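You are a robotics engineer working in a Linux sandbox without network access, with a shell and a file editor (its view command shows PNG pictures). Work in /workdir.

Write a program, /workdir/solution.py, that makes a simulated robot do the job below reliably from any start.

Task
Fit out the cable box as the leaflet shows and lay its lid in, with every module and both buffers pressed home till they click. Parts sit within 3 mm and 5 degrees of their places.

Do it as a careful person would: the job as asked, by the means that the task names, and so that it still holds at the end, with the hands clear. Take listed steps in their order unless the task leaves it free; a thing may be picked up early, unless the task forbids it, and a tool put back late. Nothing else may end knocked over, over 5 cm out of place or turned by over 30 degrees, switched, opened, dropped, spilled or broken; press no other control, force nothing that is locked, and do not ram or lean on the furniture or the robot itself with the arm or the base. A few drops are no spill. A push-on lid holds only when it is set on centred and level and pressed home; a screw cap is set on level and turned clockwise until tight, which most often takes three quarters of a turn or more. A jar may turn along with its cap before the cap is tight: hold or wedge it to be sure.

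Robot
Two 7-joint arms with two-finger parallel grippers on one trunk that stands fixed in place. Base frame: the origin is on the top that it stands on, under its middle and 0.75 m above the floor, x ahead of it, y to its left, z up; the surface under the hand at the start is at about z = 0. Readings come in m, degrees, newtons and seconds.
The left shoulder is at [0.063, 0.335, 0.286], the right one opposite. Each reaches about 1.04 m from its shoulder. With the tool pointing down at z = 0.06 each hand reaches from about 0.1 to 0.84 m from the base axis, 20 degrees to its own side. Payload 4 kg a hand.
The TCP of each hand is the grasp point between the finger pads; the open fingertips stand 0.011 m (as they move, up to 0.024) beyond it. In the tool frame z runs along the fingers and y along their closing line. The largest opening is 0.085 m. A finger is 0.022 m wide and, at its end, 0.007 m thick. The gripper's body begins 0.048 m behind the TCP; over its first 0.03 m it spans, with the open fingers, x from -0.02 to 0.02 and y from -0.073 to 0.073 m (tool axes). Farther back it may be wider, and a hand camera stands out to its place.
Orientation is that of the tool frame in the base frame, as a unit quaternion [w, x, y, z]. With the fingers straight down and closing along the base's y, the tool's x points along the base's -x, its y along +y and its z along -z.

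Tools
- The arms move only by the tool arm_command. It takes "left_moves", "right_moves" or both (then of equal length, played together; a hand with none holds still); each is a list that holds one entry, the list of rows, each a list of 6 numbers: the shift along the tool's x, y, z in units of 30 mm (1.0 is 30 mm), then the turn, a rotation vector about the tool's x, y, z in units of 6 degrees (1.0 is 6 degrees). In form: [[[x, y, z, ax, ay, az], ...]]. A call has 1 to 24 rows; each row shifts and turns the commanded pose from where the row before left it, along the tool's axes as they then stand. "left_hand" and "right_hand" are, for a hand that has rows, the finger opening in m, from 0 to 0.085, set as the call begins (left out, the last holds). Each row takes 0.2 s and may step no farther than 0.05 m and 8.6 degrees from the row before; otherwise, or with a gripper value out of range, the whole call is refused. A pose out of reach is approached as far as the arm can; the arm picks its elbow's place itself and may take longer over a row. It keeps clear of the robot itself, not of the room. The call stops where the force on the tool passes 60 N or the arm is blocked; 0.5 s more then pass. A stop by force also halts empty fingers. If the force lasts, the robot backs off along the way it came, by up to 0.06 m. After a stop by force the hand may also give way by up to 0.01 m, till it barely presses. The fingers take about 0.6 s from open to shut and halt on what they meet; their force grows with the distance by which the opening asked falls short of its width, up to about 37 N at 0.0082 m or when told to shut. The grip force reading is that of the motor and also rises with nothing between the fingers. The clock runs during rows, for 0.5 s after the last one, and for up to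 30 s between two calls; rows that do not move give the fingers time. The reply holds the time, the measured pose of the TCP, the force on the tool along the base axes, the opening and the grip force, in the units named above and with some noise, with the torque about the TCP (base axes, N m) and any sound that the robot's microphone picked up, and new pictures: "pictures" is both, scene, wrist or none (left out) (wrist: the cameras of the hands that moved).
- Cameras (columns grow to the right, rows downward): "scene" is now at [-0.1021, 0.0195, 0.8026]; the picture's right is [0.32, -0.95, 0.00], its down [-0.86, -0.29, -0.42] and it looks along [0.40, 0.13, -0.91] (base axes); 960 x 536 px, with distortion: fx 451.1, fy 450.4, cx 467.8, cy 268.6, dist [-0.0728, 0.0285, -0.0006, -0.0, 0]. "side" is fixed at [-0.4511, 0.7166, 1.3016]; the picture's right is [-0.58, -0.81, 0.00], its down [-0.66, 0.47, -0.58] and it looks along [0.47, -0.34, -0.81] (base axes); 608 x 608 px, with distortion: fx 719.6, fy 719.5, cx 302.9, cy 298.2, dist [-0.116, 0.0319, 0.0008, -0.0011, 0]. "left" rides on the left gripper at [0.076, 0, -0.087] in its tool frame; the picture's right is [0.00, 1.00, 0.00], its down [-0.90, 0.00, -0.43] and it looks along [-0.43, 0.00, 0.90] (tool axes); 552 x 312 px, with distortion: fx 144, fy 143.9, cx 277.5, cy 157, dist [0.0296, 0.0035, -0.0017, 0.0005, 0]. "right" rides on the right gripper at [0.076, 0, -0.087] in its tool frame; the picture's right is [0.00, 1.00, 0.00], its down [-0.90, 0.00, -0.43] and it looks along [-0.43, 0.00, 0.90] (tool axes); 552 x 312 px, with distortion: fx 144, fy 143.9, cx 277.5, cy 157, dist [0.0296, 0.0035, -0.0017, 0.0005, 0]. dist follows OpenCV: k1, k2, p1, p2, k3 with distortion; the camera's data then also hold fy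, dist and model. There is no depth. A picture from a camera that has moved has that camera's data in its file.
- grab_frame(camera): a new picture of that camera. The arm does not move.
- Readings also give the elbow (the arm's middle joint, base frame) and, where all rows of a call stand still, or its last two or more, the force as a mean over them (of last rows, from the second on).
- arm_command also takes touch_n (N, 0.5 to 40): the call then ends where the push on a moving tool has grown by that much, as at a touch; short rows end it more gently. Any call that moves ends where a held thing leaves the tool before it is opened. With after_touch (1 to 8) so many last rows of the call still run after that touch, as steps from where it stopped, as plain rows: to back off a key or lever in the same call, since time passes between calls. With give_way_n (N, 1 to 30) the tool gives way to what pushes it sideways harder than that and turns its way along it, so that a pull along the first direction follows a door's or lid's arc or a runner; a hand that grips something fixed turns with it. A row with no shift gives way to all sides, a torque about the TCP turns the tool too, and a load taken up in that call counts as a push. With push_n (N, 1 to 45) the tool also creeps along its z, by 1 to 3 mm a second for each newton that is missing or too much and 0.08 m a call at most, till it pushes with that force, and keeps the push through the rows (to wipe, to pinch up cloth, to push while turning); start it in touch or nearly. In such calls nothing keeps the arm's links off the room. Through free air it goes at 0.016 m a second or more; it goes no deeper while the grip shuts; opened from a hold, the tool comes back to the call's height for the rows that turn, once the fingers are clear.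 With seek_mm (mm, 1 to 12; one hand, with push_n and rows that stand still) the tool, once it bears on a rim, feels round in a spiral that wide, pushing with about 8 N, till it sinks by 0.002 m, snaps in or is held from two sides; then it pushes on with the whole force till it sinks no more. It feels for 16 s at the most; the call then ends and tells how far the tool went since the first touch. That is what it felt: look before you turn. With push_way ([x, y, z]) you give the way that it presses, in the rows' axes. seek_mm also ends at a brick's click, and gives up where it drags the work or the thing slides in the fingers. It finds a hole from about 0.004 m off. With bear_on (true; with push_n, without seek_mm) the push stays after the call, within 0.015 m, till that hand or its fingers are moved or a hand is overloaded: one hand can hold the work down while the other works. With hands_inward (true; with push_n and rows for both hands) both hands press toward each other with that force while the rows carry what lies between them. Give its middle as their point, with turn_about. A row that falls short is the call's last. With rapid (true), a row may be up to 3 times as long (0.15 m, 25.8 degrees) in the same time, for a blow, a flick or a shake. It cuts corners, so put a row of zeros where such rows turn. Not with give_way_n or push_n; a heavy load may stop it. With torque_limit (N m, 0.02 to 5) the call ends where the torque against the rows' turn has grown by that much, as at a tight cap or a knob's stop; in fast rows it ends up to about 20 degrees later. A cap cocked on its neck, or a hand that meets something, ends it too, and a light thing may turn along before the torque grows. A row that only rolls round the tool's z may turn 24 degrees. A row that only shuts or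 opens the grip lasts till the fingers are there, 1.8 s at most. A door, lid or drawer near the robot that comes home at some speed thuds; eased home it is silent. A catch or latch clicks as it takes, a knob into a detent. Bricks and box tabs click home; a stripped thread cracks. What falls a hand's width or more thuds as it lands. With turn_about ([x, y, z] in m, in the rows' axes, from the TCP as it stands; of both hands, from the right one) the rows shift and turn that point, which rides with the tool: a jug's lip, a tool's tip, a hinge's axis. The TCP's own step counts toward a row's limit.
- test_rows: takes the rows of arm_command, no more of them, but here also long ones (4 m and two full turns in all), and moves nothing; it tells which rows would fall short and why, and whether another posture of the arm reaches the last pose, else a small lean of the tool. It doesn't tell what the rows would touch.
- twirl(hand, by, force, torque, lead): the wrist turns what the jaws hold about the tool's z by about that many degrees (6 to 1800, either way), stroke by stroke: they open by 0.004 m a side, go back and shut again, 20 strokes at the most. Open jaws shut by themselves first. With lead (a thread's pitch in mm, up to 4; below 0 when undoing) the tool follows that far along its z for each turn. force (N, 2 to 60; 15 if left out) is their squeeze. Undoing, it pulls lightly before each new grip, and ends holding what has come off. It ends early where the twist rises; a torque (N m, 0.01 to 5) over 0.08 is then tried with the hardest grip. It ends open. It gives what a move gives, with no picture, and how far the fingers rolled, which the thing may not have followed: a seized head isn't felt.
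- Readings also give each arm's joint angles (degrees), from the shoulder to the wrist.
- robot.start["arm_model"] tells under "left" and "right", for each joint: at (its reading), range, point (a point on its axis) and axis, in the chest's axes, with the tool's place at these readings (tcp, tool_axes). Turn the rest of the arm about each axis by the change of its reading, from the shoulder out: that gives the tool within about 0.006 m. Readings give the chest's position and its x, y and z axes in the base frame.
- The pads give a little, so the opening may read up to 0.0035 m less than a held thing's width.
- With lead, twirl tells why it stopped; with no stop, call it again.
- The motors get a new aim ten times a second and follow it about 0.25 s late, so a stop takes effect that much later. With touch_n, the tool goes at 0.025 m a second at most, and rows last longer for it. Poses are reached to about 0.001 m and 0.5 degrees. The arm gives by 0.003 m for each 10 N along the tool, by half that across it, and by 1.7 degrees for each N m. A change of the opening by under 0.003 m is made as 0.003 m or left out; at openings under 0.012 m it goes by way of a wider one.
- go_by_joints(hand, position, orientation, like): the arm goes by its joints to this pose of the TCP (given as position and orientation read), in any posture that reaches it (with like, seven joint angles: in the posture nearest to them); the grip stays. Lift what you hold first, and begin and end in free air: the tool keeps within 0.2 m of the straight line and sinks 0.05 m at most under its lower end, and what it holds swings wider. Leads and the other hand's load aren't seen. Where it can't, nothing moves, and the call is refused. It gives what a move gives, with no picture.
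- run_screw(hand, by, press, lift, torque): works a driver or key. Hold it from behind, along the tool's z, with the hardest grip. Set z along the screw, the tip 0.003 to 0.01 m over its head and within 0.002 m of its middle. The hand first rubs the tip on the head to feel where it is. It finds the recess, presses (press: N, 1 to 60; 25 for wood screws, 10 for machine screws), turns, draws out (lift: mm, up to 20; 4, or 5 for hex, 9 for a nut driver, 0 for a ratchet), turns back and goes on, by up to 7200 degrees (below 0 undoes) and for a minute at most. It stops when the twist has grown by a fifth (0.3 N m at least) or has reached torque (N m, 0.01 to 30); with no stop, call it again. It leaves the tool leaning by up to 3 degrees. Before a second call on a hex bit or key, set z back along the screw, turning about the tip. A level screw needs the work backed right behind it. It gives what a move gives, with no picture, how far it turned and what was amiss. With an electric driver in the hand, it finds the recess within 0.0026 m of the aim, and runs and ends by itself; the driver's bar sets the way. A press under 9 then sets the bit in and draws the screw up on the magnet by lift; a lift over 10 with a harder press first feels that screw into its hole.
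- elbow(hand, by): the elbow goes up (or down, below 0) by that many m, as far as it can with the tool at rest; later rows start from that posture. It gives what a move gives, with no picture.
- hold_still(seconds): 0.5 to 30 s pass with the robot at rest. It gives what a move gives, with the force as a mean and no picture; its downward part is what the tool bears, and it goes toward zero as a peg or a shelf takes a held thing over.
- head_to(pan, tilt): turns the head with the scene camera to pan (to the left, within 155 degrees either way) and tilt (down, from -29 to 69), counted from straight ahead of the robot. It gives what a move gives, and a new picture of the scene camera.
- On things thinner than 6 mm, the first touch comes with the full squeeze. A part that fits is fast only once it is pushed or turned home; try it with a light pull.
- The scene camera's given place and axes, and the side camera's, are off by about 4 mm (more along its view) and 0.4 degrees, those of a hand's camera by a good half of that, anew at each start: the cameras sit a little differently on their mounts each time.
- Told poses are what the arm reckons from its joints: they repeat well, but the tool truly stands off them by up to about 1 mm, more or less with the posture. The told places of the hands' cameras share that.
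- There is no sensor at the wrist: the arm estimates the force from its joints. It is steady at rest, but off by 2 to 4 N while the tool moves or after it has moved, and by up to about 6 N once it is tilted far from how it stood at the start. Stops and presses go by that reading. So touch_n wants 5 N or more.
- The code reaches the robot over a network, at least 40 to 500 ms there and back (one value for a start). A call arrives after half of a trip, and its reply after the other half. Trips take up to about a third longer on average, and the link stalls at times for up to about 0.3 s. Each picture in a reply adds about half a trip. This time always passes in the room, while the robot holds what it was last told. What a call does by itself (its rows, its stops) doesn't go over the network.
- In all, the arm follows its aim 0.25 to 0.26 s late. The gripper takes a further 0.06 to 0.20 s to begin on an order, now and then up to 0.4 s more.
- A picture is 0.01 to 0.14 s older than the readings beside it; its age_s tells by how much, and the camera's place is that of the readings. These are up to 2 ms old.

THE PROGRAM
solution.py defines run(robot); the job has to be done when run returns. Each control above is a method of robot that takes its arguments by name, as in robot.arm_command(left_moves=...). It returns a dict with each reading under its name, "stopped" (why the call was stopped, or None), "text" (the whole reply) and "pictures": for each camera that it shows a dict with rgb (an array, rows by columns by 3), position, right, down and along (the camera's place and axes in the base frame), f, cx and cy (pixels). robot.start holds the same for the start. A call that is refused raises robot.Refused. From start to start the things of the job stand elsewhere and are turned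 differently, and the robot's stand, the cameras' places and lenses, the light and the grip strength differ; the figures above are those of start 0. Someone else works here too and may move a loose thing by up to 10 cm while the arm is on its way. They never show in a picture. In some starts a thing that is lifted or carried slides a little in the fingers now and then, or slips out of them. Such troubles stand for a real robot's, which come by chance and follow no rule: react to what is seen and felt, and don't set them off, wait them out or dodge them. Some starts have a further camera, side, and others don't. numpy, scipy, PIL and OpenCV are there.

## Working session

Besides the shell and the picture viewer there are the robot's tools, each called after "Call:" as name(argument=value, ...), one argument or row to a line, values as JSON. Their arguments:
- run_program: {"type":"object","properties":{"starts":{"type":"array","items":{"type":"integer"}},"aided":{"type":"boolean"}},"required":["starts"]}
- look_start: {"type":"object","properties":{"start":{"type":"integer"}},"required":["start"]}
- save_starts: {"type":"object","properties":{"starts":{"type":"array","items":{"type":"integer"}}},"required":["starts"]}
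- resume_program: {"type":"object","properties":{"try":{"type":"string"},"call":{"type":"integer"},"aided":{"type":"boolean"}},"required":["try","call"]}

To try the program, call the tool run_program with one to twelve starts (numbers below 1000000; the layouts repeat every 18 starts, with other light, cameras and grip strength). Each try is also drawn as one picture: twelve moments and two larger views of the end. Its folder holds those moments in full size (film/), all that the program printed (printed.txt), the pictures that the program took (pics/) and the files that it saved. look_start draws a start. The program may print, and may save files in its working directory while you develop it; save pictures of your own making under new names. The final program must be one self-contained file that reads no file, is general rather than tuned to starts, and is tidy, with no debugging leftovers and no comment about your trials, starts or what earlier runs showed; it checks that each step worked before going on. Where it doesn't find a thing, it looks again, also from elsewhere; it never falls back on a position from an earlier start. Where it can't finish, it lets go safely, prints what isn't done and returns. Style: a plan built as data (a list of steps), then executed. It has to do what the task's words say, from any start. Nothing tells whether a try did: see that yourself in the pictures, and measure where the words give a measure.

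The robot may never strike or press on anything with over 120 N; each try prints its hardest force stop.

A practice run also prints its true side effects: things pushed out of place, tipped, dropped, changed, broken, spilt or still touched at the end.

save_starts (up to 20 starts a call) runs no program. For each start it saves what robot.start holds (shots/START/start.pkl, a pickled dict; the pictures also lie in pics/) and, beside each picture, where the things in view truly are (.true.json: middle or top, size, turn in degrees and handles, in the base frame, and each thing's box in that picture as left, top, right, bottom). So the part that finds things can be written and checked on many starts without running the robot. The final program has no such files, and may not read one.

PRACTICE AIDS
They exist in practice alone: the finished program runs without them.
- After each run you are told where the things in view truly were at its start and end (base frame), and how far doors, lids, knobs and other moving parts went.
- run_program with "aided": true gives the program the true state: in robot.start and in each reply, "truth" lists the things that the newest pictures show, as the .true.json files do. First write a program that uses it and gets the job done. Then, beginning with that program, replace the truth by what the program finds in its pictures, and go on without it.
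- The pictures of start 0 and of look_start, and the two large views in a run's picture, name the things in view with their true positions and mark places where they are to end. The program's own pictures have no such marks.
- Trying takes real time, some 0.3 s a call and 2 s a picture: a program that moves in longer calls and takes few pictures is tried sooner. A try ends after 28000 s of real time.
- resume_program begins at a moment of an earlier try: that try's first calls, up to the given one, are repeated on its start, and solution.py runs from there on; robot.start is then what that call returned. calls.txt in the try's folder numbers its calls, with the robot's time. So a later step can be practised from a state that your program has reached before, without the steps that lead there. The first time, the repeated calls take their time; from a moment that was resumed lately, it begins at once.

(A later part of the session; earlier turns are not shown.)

```bash
cd /workdir && ls && wc -l src/*
```

```text
dev
pics
runs
shots
solution.py
src
start0
  100 src/10_geometry.py
  107 src/20_solids.py
  207 src/25_shapes.py
  122 src/30_view.py
  116 src/35_fit.py
   62 src/40_chain.py
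  101 src/45_planner.py
   49 src/50_leaflet.py
   73 src/52_bench.py
  191 src/55_arm.py
   84 src/60_survey.py
  201 src/62_search.py
  129 src/64_scout.py
  140 src/70_grasps.py
  227 src/75_work.py
   35 src/80_plan.py
 1944 total
```

```bash
cd /workdir && cat src/75_work.py src/80_plan.py
```

```text
# ---------------------------------------------------------------- handling the parts

ATTEMPTS = 10
FORCES = (25, 40)


@dataclass(eq=False)
class Step:
    """Fit a part to its seat in the box. It meets the box `entry` over the seat, and is in once it is below `catch`."""
    words: str
    kind: Kind
    seat: np.ndarray
    entry: float
    catch: float
    clicks: bool = False


class Fitter:
    """Carries out steps, and checks each before it goes on."""

    def __init__(self, body):
        self.body, self.bench, self.scout = body, body.bench, Scout(body)
        self.box = self.bench.the(BOX)

    def prepare(self):
        """Find all things, and the table's height by touch."""
        self.scout.take_stock()
        probe = Thing(BUFFER)
        for spot in free_spots(self.body, probe)[:5]:
            probe.place = pose(spot)
            with suppress(Trouble):
                with self.fingertips_over(probe) as arm:
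                    self.bench.level(self.feel_table(arm))
                self.scout.calibrate()
                return
        raise Trouble("the table's height could not be felt")

    def seat(self, step):
        return self.box.place @ step.seat

    def make_room(self, steps):
        """Shift the box a little if the hands cannot get at all these steps' seats where it stands."""
        for _ in range(3):
            take, place = box_shift(self.body, steps)
            if not take:
                return
            with self.trying("shift the box"), self.coming_by(take) as arm:
                self.grip(arm, take, self.box)
                try:
                    tool = take.poses(place)[-1]
                    arm.glide(raised(arm.tool, 4 * MM), 2 * MM)
                    arm.glide(raised(tool, 4 * MM), 4 * MM, touch_n=20)
                    arm.glide(raised(arm.tool, -4 * MM), 2 * MM)
                finally:
                    arm.release(take.opening)
            self.scout.locate(self.box)

    @contextmanager
    def trying(self, words):
        """After trouble, find the box again if it is lost and lay down what a hand still holds."""
        try:
            yield
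        except Trouble as trouble:
            print(f"While trying to {words}: {trouble}.")
            if not self.box.found:
                self.scout.locate(self.bench.host)
            self.let_go()

    def carry_out(self, step):
        """Look at the part and do what it needs next, till the cameras show it in its seat."""
        part = min((thing for thing in self.bench.things if thing.kind is step.kind and not thing.fitted),
                   key=lambda thing: (not thing.found, apart(thing.place, self.seat(step))))
        clicks, presses = self.body.clicks, 0
        for _ in range(ATTEMPTS):
            with self.trying(step.words):
                self.scout.locate(part)
                aside, high, askew = misfit(part, self.seat(step))
                fast = not step.clicks or self.body.clicks > clicks or presses > 1
                if fast and max(aside, abs(high)) < 2 * MM and askew < 4:
                    part.place, part.fitted = self.seat(step), True
                    return
                if step.clicks and aside < 3 * MM and high < step.catch and askew < 15 and presses < 2:
                    presses += 1
                    with self.fingertips_over(part) as arm:
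                        arm.feel(raised(arm.tool, -15 * MM))
                        self.press_home(arm)
                else:
                    clicks, presses = self.body.clicks, 0
                    self.bring(part, step)
        raise Trouble(f"the {part.kind.name} is not in its seat")

    def bring(self, part, step):
        """Take a part to its seat or, where no one grasp leads there, to a stopover on the table."""
        seat = self.seat(step)
        take, give, place = next_move(self.body, part, seat, step.entry)
        with self.coming_by(take) as arm:
            self.grip(arm, take, part)
        if place is seat:
            self.insert(give, step)
        else:
            self.lay_down(give, place)

    @contextmanager
    def coming_by(self, way):
        """Bring the arm to an approach's hover, and draw it back from wherever the work has ended."""
        arm = way.arm
        try:
            if not arm.held:
                arm.spread(way.opening)
            arm.travel(way.posture)
            if not arm.reaches(way.stroke[2::2]):
                raise Trouble(f"the {arm.name} arm would fall short")
            try:
                yield arm
            finally:
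                hover, _, mouth, _, _ = way.stroke
                if arm.tool[2, 3] < mouth[2, 3]:
                    arm.glide(raised(arm.tool, mouth[2, 3] - arm.tool[2, 3]), 6 * MM)
                arm.glide(hover)
        except Trouble:
            arm.failures.append(way.stroke[-1])
            raise

    @contextmanager
    def fingertips_over(self, part):
        ways = approaches(self.body.arms, part, part.place, part.shape.presses, laden=False).values()
        if not ways:
            raise Trouble(f"no hand can press on the {part.kind.name}")
        way = min(ways, key=lambda way: way.cost + 0.3 * way.arm.parked)
        with self.coming_by(way) as arm:
            arm.feel(way.stroke[-1], 5 * MM)
            yield arm

    def feel_table(self, arm):
        """Lower the fingertips onto the table and give its height."""
        hand = hand_solids(arm.opening)
        met = arm.feel(raised(arm.tool, self.bench.height - 12 * MM - hand.bottoms(arm.tool)))
        height = hand.bottoms(arm.tool)
        if not met or height > self.bench.height + 10 * MM:
            raise Trouble("the fingers did not come down on the table")
        return height

    def grip(self, arm, way, part):
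        """From the hover, look at the part once more, come down round it and close the fingers."""
        name, width = part.kind.name, way.grasp.width
        if not self.scout.refit(part, [arm.look()]):
            raise Trouble(f"the {name} is not where it was")
        hover, mouth, tool = way.poses(part.place)
        arm.glide(hover)
        blocked = arm.feel(mouth, 5 * MM)
        if not blocked and hand_solids(width).bottoms(tool) < self.bench.height + 2.5 * MM:
            rise = self.feel_table(arm) - self.bench.height
            blocked = abs(rise) > 3 * MM or arm.glide(raised(tool, rise))
        elif not blocked:
            blocked = arm.feel(tool, 3 * MM)
        if blocked:
            raise Trouble(f"the fingers met something on their way round the {name}")
        arm.spread(0)
        if abs(arm.opening - width) > min(3 * MM, width / 2):
            arm.spread(way.opening)
            raise Trouble(f"the fingers did not close on the {name} as they should")
        arm.held, arm.hold, arm.grasp = part, inverse(way.grasp.tool), way.grasp

    def lay_down(self, way, place):
        with self.coming_by(way) as arm:
            _, mouth, tool = way.poses(place)
            if arm.feel(mouth, 5 * MM) and apart(arm.tool, mouth) > 4 * MM:
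                raise Trouble(f"something is in the way of the {arm.held.kind.name}")
            arm.feel(raised(tool, -6 * MM))
            self.bench.move(arm.held, place)
            arm.release(way.opening)

    def insert(self, way, step):
        with self.coming_by(way) as arm:
            for _ in range(3):
                if self.enter(arm, way, step):
                    break
            else:
                raise Trouble(f"the {step.kind.name} does not go in")
            if step.clicks:
                self.press_home(arm)
            self.bench.move(arm.held, self.seat(step) @ way.like)
            arm.release(way.opening)

    def enter(self, arm, way, step):
        """Line the held part up over its seat by sight and let it down by feel. Tells whether it went in."""
        def goal(height):
            return raised(self.seat(step), height) @ way.like @ inverse(arm.hold)

        for _ in range(2):
            views = [arm.look()] + ([] if step.kind.colour else self.body.overview())
            self.scout.study_hold(arm, views)
            if not self.scout.refit(self.bench.host, views):
                self.bench.lose(self.bench.host)
                raise Trouble("the box is not where it was")
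            arm.feel(goal(step.entry + MOUTH), 5 * MM)
        for seeks_left in (2, 1, 0):
            arm.feel(raised(arm.tool, goal(-4 * MM)[2, 3] - arm.tool[2, 3]))
            if arm.tool[2, 3] < goal(step.catch)[2, 3]:
                return True
            if seeks_left and not arm.seek():
                break
        arm.glide(goal(step.entry + 2 * MOUTH))
        return False

    def press_home(self, arm):
        clicks = self.body.clicks
        for force in FORCES:
            if self.body.clicks == clicks:
                arm.press(force)

    def let_go(self):
        """Lay down at a free spot whatever a hand holds."""
        for arm in self.body.arms:
            spots = free_spots(self.body, arm.held) if arm.held else []
            for spot in spots:
                ways = [(way, place) for place in stopovers(arm.held, spot)
                        for way in approaches([arm], arm.held, place, [arm.grasp]).values()] if arm.held else []
                if ways:
                    with suppress(Trouble):
                        self.lay_down(*min(ways, key=lambda entry: entry[0].cost))


def misfit(part, seat):
    """How far a part's middle lies beside and over its place in a seat, and by how much the part is turned."""
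    x, y, z = within(seat, part.middle) - part.shape.middle
    return np.hypot(x, y), z, min(np.linalg.norm(twist(seat @ like, part.place)) for like in part.shape.likes)
# ---------------------------------------------------------------- the plan, as the leaflet has it

THINGS = (BOX, FRAME, LID, SWITCH, CHARGER, HOLDER, SOCKET, SOCKET, GROMMET, GROMMET, DATA, BUFFER, BUFFER)

PLAN = [
    Step("click the switch into bay 1", SWITCH, shift(-0.110, 0.012, 0.008), 16 * MM, 9 * MM, clicks=True),
    Step("click a socket into bay 2", SOCKET, shift(-0.055, 0.012, 0.008), 16 * MM, 9 * MM, clicks=True),
    Step("click a socket into bay 3", SOCKET, shift(0.0, 0.012, 0.008), 16 * MM, 9 * MM, clicks=True),
    Step("click the charger into bay 4", CHARGER, shift(0.055, 0.012, 0.008), 16 * MM, 9 * MM, clicks=True),
    Step("click the data module into bay 5", DATA, shift(0.110, 0.012, 0.008), 16 * MM, 9 * MM, clicks=True),
    Step("slide a grommet into the left notch", GROMMET, shift(-0.1585, 0.0, 0.028), 30 * MM, 6 * MM),
    Step("slide a grommet into the right notch", GROMMET, shift(0.1585, 0.0, 0.028), 30 * MM, 6 * MM),
    Step("set the frame on the box", FRAME, shift(0.0, 0.0, 0.043), 15 * MM, 4 * MM),
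    Step("click a buffer into the left hole", BUFFER, shift(-0.130, -0.035, 0.043), 5.7 * MM, 3.5 * MM, clicks=True),
    Step("click a buffer into the right hole", BUFFER, shift(0.130, -0.035, 0.043), 5.7 * MM, 3.5 * MM, clicks=True),
    Step("lay the lid into the frame", LID, shift(0.0, 0.010, 0.061), 4 * MM, 2.2 * MM),
]


def run(robot):
    fitter = Fitter(Body(robot, Bench(THINGS)))
    steps = list(PLAN)
    try:
        fitter.prepare()
        fitter.make_room(steps)
        while steps:
            fitter.carry_out(steps[0])
            print(f"Done: {steps.pop(0).words}.")
    except Trouble as trouble:
        print(f"Stopped: {trouble}.")
        for step in steps:
            print(f"Not done: {step.words}.")
    for arm in fitter.body.arms:
        with suppress(Trouble):
            arm.park()
```

```bash
cd /workdir && cat src/10_geometry.py src/20_solids.py src/25_shapes.py
```

```text
"""Fit out the cable box as its leaflet shows and lay the lid in.

Lengths are in metres and angles in degrees; tables of sizes are written in millimetres.
A pose is a 4 x 4 matrix in the robot's base frame.
"""
import itertools
from collections import defaultdict
from contextlib import contextmanager, suppress
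from dataclasses import dataclass, field
from functools import cache, cached_property

import cv2
import numpy as np
from scipy import fft, ndimage
from scipy.sparse.csgraph import dijkstra
from scipy.spatial import KDTree
from scipy.spatial.transform import Rotation

MM = 0.001
HANDS = ("left", "right")


class Trouble(Exception):
    """A piece of work did not go as planned."""


# ---------------------------------------------------------------- poses

def pose(place=(0, 0, 0), axes=None):
    matrix = np.eye(4)
    matrix[:3, 3] = place
    if axes is not None:
        matrix[:3, :3] = axes
    return matrix


def shift(x=0.0, y=0.0, z=0.0):
    return pose((x, y, z))


def turn(x=0.0, y=0.0, z=0.0):
    return pose(axes=cv2.Rodrigues(np.radians([x, y, z]))[0])


def inverse(frame):
    return pose(-frame[:3, :3].T @ frame[:3, 3], frame[:3, :3].T)


def carry(frame, points):
    """Points given in a frame, as seen from outside it."""
    return np.asarray(points) @ frame[:3, :3].T + frame[:3, 3]


def within(frame, points):
    """Points given outside a frame, as seen from inside it."""
    return (np.asarray(points) - frame[:3, 3]) @ frame[:3, :3]


def raised(frame, height):
    return shift(z=height) @ frame


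def twist(first, second):
    """The turn from one pose to another, as a rotation vector in the axes of the first."""
    return Rotation.from_matrix(first[:3, :3].T @ second[:3, :3]).as_rotvec(degrees=True)


def apart(first, second):
    return float(np.linalg.norm(first[:3, 3] - second[:3, 3]))


def between(first, second, step, angle):
    """Poses along the straight way from the first pose (left out) to the second."""
    spin = twist(first, second)
    count = int(max(1, np.ceil(apart(first, second) / step), np.ceil(np.linalg.norm(spin) / angle)))
    return [pose(first[:3, 3] + (second[:3, 3] - first[:3, 3]) * share, (first @ turn(*spin * share))[:3, :3])
            for share in np.arange(1, count + 1) / count]


def heading(vector):
    return float(np.degrees(np.arctan2(vector[1], vector[0])))


def wrapped(angle, period=360.0):
    return (angle + period / 2) % period - period / 2


def ramp(values, low, high):
    return np.clip((values - low) / (high - low), 0, 1)


def unit(vectors):
    return vectors / (np.linalg.norm(vectors, axis=-1, keepdims=True) + 1e-12)


def spins(axis, angles):
    """Rotation matrices about one axis, for many angles in radians."""
    cross = np.cross(np.eye(3), axis)
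    angles = np.asarray(angles)[..., None, None]
    return np.eye(3) + np.sin(angles) * cross + (1 - np.cos(angles)) * (cross @ cross)
# ---------------------------------------------------------------- solids

CORNERS = np.array(list(itertools.product((-1, 1), repeat=3)))


class Solids:
    """A union of boxes, each given as (pose, half sizes, radius by which it is grown and rounded)."""

    def __init__(self, parts=()):
        self.parts = list(parts)

    def __add__(self, other):
        return Solids(self.parts + other.parts)

    def moved(self, frame):
        return Solids((frame @ place, half, radius) for place, half, radius in self.parts)

    def paired(self, axis):
        """These solids together with their mirror image along an axis."""
        flip = np.diag(np.where(np.arange(4) == "xyz".index(axis), -1.0, 1.0))
        return self + Solids((flip @ place @ flip, half, radius) for place, half, radius in self.parts)

    def gaps(self, points):
        """The distance of each point from the surface, below zero inside."""
        flat = np.reshape(points, (-1, 3)).T
        nearest = np.full(flat.shape[1], np.inf)
        for place, half, radius in self.parts:
            over = np.abs(place[:3, :3].T @ (flat - place[:3, 3:])) - half[:, None]
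            gap = np.sqrt((np.maximum(over, 0) ** 2).sum(0)) + np.minimum(over.max(0), 0) - radius
            nearest = np.minimum(nearest, gap)
        return nearest.reshape(np.shape(points)[:-1])

    def reach(self, eye, rays):
        """How far each ray from the eye runs before it enters a solid, in lengths of the ray."""
        flat = np.reshape(rays, (-1, 3)).T
        nearest = np.full(flat.shape[1], np.inf)
        for place, half, radius in self.parts:
            pace = 1 / (place[:3, :3].T @ flat + 1e-12)
            middle, span = -within(place, eye)[:, None] * pace, (half + radius)[:, None] * np.abs(pace)
            enter, leave = (middle - span).max(0), (middle + span).min(0)
            nearest = np.where((enter > 0) & (enter < leave), np.minimum(nearest, enter), nearest)
        return nearest.reshape(np.shape(rays)[:-1])

    def hide(self, eye, points, depth=0.3 * MM):
        rays = points - eye
        return (1 - self.reach(eye, rays)) * np.linalg.norm(rays, axis=-1) > depth

    def corners(self):
        return np.vstack([carry(place, CORNERS * half) for place, half, _ in self.parts])

    @cached_property
    def balls(self):
        """Balls that fill the solids, as rows of x, y, z and radius."""
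        rows = []
        for place, half, radius in self.parts:
            core = half.min()
            spacing = max(1.6 * core + radius, half.max() / 6, 8 * MM)
            steps = [np.linspace(-end, end, 1 + int(np.ceil(2 * end / spacing))) for end in half - core]
            rows += [(*carry(place, centre), core + radius) for centre in itertools.product(*steps)]
            if not radius:
                rows += [(*corner, 0.0) for corner in carry(place, CORNERS * half)]
        return np.array(rows)

    def bottoms(self, places):
        """The height of the lowest point of these solids in each of many poses."""
        return (places[..., 2, :3] @ self.balls[:, :3].T - self.balls[:, 3]).min(-1) + places[..., 2, 3]

    def gaps_to(self, room, places, enough=0.04):
        """The gap between a room and these solids in each of many poses, up to what is enough."""
        flat = places.reshape(-1, 4, 4)
        centres = self.balls[:, :3] @ flat[:, :3, :3].transpose(0, 2, 1) + flat[:, None, :3, 3]
        lows, highs = (centres - self.balls[:, 3:]).min(1), (centres + self.balls[:, 3:]).max(1)
        nearest = np.full(len(flat), enough)
        for part in room.parts:
            place, half, radius = part
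            span = np.abs(place[:3, :3]) @ half + radius
            near = np.maximum(lows - place[:3, 3] - span, place[:3, 3] - span - highs).max(1) < nearest
            if near.any():
                gaps = Solids([part]).gaps(centres[near]) - self.balls[:, 3]
                nearest[near] = np.minimum(nearest[near], gaps.min(1))
        return nearest.reshape(places.shape[:-2])


def extent(*sides):
    """Rows of the low and the high ends of sides in millimetres; a single number n stands for -n to n."""
    return np.array([(-side, side) if np.isscalar(side) else side for side in sides]).T * MM


def block(x, y, z, radius=0):
    low, high = extent(x, y, z)
    return Solids([(pose((low + high) / 2), (high - low) / 2 - radius * MM, radius * MM)])


def rod(start, end, radius):
    way = np.subtract(end, start)
    slope = np.degrees(np.arctan2(np.hypot(*way[:2]), way[2]))
    place = pose(np.add(start, end) / 2) @ turn(z=heading(way)) @ turn(y=slope)
    return Solids([(place, np.array([0, 0, np.linalg.norm(way) / 2]), radius)])


def drum(radius, z):
    slat = block(radius * np.cos(np.pi / 8), radius * np.sin(np.pi / 8), z)
    return joined(slat.moved(turn(z=angle)) for angle in (0, 45, 90, 135))


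def joined(solids):
    return sum(solids, Solids())
# ---------------------------------------------------------------- shapes of the parts

EDGE_STEP = 3 * MM
DOWN = turn(y=180)
ALONG_X, ALONG_Y, ALONG_Z = turn(z=90), turn(), turn(x=90)


def line(start, end, bulge=(0, 0, 0)):
    """Samples of an edge, each a point, a direction and, on a round wall, the wall's normal."""
    way = np.subtract(end, start)
    count = max(1, round(np.linalg.norm(way) / EDGE_STEP))
    return [(start + way * (index + 0.5) / count, unit(way), bulge) for index in range(count)]


def loop(points):
    return [sample for start, end in zip(points, np.roll(points, -1, 0)) for sample in line(start, end)]


def oblong(x, y, z):
    (left, front), (right, back) = extent(x, y)
    return loop([(left, front, z * MM), (right, front, z * MM), (right, back, z * MM), (left, back, z * MM)])


def spokes(count):
    return spins(np.array([0, 0, 1]), np.arange(count) * 2 * np.pi / count)[:, :, 0]


def ring(radius, z, x=0, y=0):
    return [((spoke * radius + (x, y, z)) * MM, np.cross((0, 0, 1), spoke), (0, 0, 0))
            for spoke in spokes(max(8, round(2 * np.pi * radius * MM / EDGE_STEP)))]


def barrel(radius, z):
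    walls = [line((spoke * radius + (0, 0, z[0])) * MM, (spoke * radius + (0, 0, z[1])) * MM, spoke)
             for spoke in spokes(24)]
    return sum(walls, ring(radius, z[0]) + ring(radius, z[1]))


def rims(solids):
    """Samples of the outer edges of a union of boxes."""
    samples = []
    for place, half, _ in solids.parts:
        for first, second in itertools.combinations(CORNERS, 2):
            if (first != second).sum() == 1:
                edge = line(carry(place, first * half), carry(place, second * half))
                around = (CORNERS * (first == second)) @ place[:3, :3].T * 0.2 * MM
                inside = solids.gaps(np.array(edge)[:, :1] + around) < 0
                samples += itertools.compress(edge, inside.sum(1) == 2)
    return samples


@dataclass(eq=False)
class Grasp:
    tool: np.ndarray
    width: float
    cost: float
    spares: tuple


def fingertip(opening):
    """How far the fingertips stand beyond the TCP."""
    return np.sqrt(0.05715 ** 2 - (opening / 2 - 0.0055) ** 2) - 0.033


@cache
def hand_solids(opening):
    """The gripper and its camera in the tool frame."""
    half, tip = opening / 2 / MM, fingertip(opening) / MM
    joint, knee = np.array([0, half + 26, tip - 51]), np.array([0, 55 + half / 5.3, -60 - half / 1.7])
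    finger = (block(11, (half, half + 7), (tip - 37, tip)) + block(7.5, (half + 1, half + 13), (tip - 37, tip - 6.5), 1)
              + block(14, (half, half + 26), (tip - 54, tip - 37), 4)
              + rod((joint + (6, 0, 0)) * MM, (knee + (6, 0, 0)) * MM, 9 * MM).paired("x"))
    return (finger.paired("y") + block(21, 56, (-102, -47), 15) + rod((0, 0, -0.12), (0, 0, -0.31), 0.046)
            + block((-56, -28), 22, (-120, -78), 8) + block((36, 103), 22, (-119, -75), 20)
            + block((28, 80), 48, (-168, -135), 12))


def pinches(point, closing, width, holds, leans=range(-165, 181, 15), spares=(20, 12, 7), cost=0):
    """Grasps round a point. A hold tells how far the fingertips reach past it, and how far they lie beside it;
    a spare by how much wider the fingers may open."""
    frame = pose(np.array(point) * MM) @ closing
    return [Grasp(frame @ turn(y=lean) @ DOWN @ turn(z=flip) @ shift(beside * MM, 0, past * MM - fingertip(width * MM)),
                  width * MM, rank, spares)
            for rank, (past, beside) in enumerate(holds, cost) for lean in leans for flip in (0, 180)]


def pokes(height, width):
    """Poses of the fingertips just over a part's top, from which to press on it."""
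    return pinches((0, 0, height), ALONG_Y, width, [(-8, 0)], range(-30, 31, 15), (0,))


class Shape:
    """A rigid part. Its x runs along the box, its y to the box's back and its z up from its foot."""

    def __init__(self, solids, edges, grasps=(), rests=(), symmetry=1, presses=()):
        self.solids, self.edges, self.presses = solids, np.array(edges, float), presses
        self.corners = solids.corners()
        self.middle = (self.corners.min(0) + self.corners.max(0)) / 2
        self.radius = np.linalg.norm(self.corners - self.middle, axis=1).max()
        self.likes = [turn(z=360 * index / symmetry) for index in range(symmetry)]
        self.rests = [self.laid(rest) for rest in rests]
        lying = np.reshape([rest @ like for rest in self.rests for like in self.likes], (-1, 4, 4))
        self.grasps = [grasp for grasp in grasps if hand_solids(grasp.width).bottoms(lying @ grasp.tool).max() > 0]

    def laid(self, attitude):
        """The pose in which the part, turned like this, lies on a table with its middle over the origin."""
        x, y, _ = attitude[:3, :3] @ self.middle
        return pose((-x, -y, -(self.edges[:, 0] @ attitude[2, :3]).min()), attitude[:3, :3])

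    def showing(self, eye, edges):
        """Which of the edge samples show from an eye that is given in the part's frame."""
        grazing = np.abs((unit(edges[:, 0] - eye) * edges[:, 2]).sum(1)) < np.sin(np.pi / 24)
        return grazing & ~self.solids.hide(eye, edges[:, 0])

    @cached_property
    def sketch(self):
        """A few edge samples, directions all round, and which samples show from each direction."""
        edges = self.edges[np.random.default_rng(0).permutation(len(self.edges))[:180]]
        sights = unit(np.array([way for way in itertools.product(range(-4, 5), repeat=3) if 4 in np.abs(way)]))
        return edges, sights, np.array([self.showing(self.middle + sight * (0.2 + self.radius), edges)
                                        for sight in sights])


UPRIGHT, OVERTURNED = turn(), turn(y=180)
ANY_FACE = (UPRIGHT, turn(y=90), turn(x=90), OVERTURNED)


def box_shape():
    walls = (block(160, 62.5, (0, 3)) + block(160, (59.5, 62.5), (3, 58)).paired("y")
             + (block((157, 160), 59.5, (3, 32)) + block((157, 160), (15, 59.5), (32, 58)).paired("y")).paired("x"))
    webs = joined(block(x, (-6.6, 30.6), (3, 24)) for x in ((20.9, 34.1), (75.9, 89.1), (130.9, 140)))
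    solids = walls + webs.paired("x") + block(140, (-14, -6.6), (3, 24)) + block(140, (30.6, 38), (3, 24))
    grasps = [grasp for y in (-61, 61) for grasp in pinches((0, y, 45), ALONG_Y, 3, [(15, 0)], range(-45, 46, 15))]
    return Shape(solids, rims(solids) + oblong(30, (-50, -30), 4), grasps, [UPRIGHT])


def frame_shape():
    rails = (block(152, (-70.3, -52.6), (15, 18)) + block(152, (51.8, 70.3), (15, 18))
             + block(160, (61.4, 70.3), (18, 22)) + block(165, (64, 67), (0, 15)).paired("y"))
    end = (block((152, 167.6), 70.3, (15, 18)) + block((160, 167.6), (-41.6, 70.3), (18, 22))
           + block((152, 167.6), (-70.3, -41.6), (18, 22)) + block((162, 165), (22, 64), (0, 15)).paired("y")
           + block((120.3, 149), (-55, -25.3), (0, 5.7)))
    solids = rails + end.paired("x")
    grasps = [grasp for y, cost in ((61.2, 0), (-61.4, 4))
              for grasp in pinches((0, y, 18), ALONG_Y, 17.5, [(14, 0), (8, 0)], range(-45, 46, 15), cost=cost)]
    return Shape(solids, rims(solids) + ring(3, 5.7, -130, -35) + ring(3, 5.7, 130, -35), grasps, [UPRIGHT])


def lid_shape():
    solids = block(159, 50.5, (0, 3)) + block(35, 3, (3, 18))
    grasps = pinches((0, 0, 12), ALONG_Y, 6.5, [(7, 0), (3.5, 0), (1, 0), (-1, 0)], range(-45, 46, 15))
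    return Shape(solids, rims(solids), grasps, [UPRIGHT], symmetry=2)


def module_shape():
    solids = block(20.3, 18.3, (0, 17)) + block(22.3, 22.3, (17, 33))
    grasps = (pinches((0, 0, 27), ALONG_Y, 45, [(7, 0), (3, 0)]) + pinches((0, 0, 27), ALONG_X, 45, [(7, 0), (3, 0)])
              + pinches((0, 0, 5), ALONG_Y, 36.6, [(4, 0)], range(135, 226, 15))
              + pinches((0, 0, 5), ALONG_X, 40.6, [(4, 0)], range(135, 226, 15)))
    return Shape(solids, rims(solids), grasps, ANY_FACE, 2, pokes(33, 33))


def grommet_shape():
    solids = block((1.75, 5.8), 18.9, (0, 30)).paired("x") + block(1.75, 14.6, (4, 30))
    grasps = (pinches((0, 0, 22), ALONG_X, 12, [(7, 0), (3, 0)]) + pinches((0, 0, 8), ALONG_X, 12, [(7, 0)], range(135, 226, 15))
              + pinches((0, 0, 15), ALONG_Y, 38, [(4, 0), (-1, 0), (-4.5, 0)]))
    return Shape(solids, rims(solids), grasps, ANY_FACE, symmetry=2)


BUFFER_DRUMS = ((2.75, (0, 6.3)), (6.4, (6.3, 18)))


def buffer_shape():
    grasps = (pinches((0, 0, 15), ALONG_Y, 12.5, [(2, 6)], [30])
              + pinches((0, 0, 12), ALONG_Y, 12.5, [(4.5, 0), (3, 6), (3, -6)], range(45, 181, 15))
              + pinches((0, 0, 9), ALONG_Z, 18, [(4.5, 0), (3, 7), (3, -7)], [90], cost=2))
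    for skew, middle, width in ((22, 12, 16), (72, 9, 19.5)):
        for closing in (turn(x=skew), turn(x=-skew)):
            grasps += pinches((0, 0, middle), closing, width, [(4.5, 0), (3, 6), (3, -6)], range(45, 136, 15), cost=4)
    return Shape(joined(drum(*size) for size in BUFFER_DRUMS), sum((barrel(*size) for size in BUFFER_DRUMS), []),
                 grasps, [turn(y=90), OVERTURNED], 24, pokes(18, 0))


def holder_shape():
    solids = block(45, 18, (0, 12))
    return Shape(solids, rims(solids), rests=[UPRIGHT, turn(x=90)], symmetry=2)


@dataclass(eq=False)
class Kind:
    name: str
    shape: Shape
    colour: str = None
    marks: list = ()


MODULE = module_shape()
BOX = Kind("box", box_shape())
FRAME = Kind("frame", frame_shape())
LID = Kind("lid", lid_shape())
SWITCH = Kind("switch", MODULE, "red", oblong(10, 15.5, 33))
SOCKET = Kind("socket", MODULE, "black", oblong(2, (15.7, 19.7), 33) + oblong(2, (-19.7, -15.7), 33))
CHARGER = Kind("charger", MODULE, "blue", oblong(7, (5.2, 11.2), 33) + oblong(7, (-11.2, -5.2), 33))
DATA = Kind("data module", MODULE, "white", oblong(6.5, 5.25, 33))
GROMMET = Kind("grommet", grommet_shape(), "black")
BUFFER = Kind("buffer", buffer_shape(), "white")
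HOLDER = Kind("buffer holder", holder_shape(), "wood")
```

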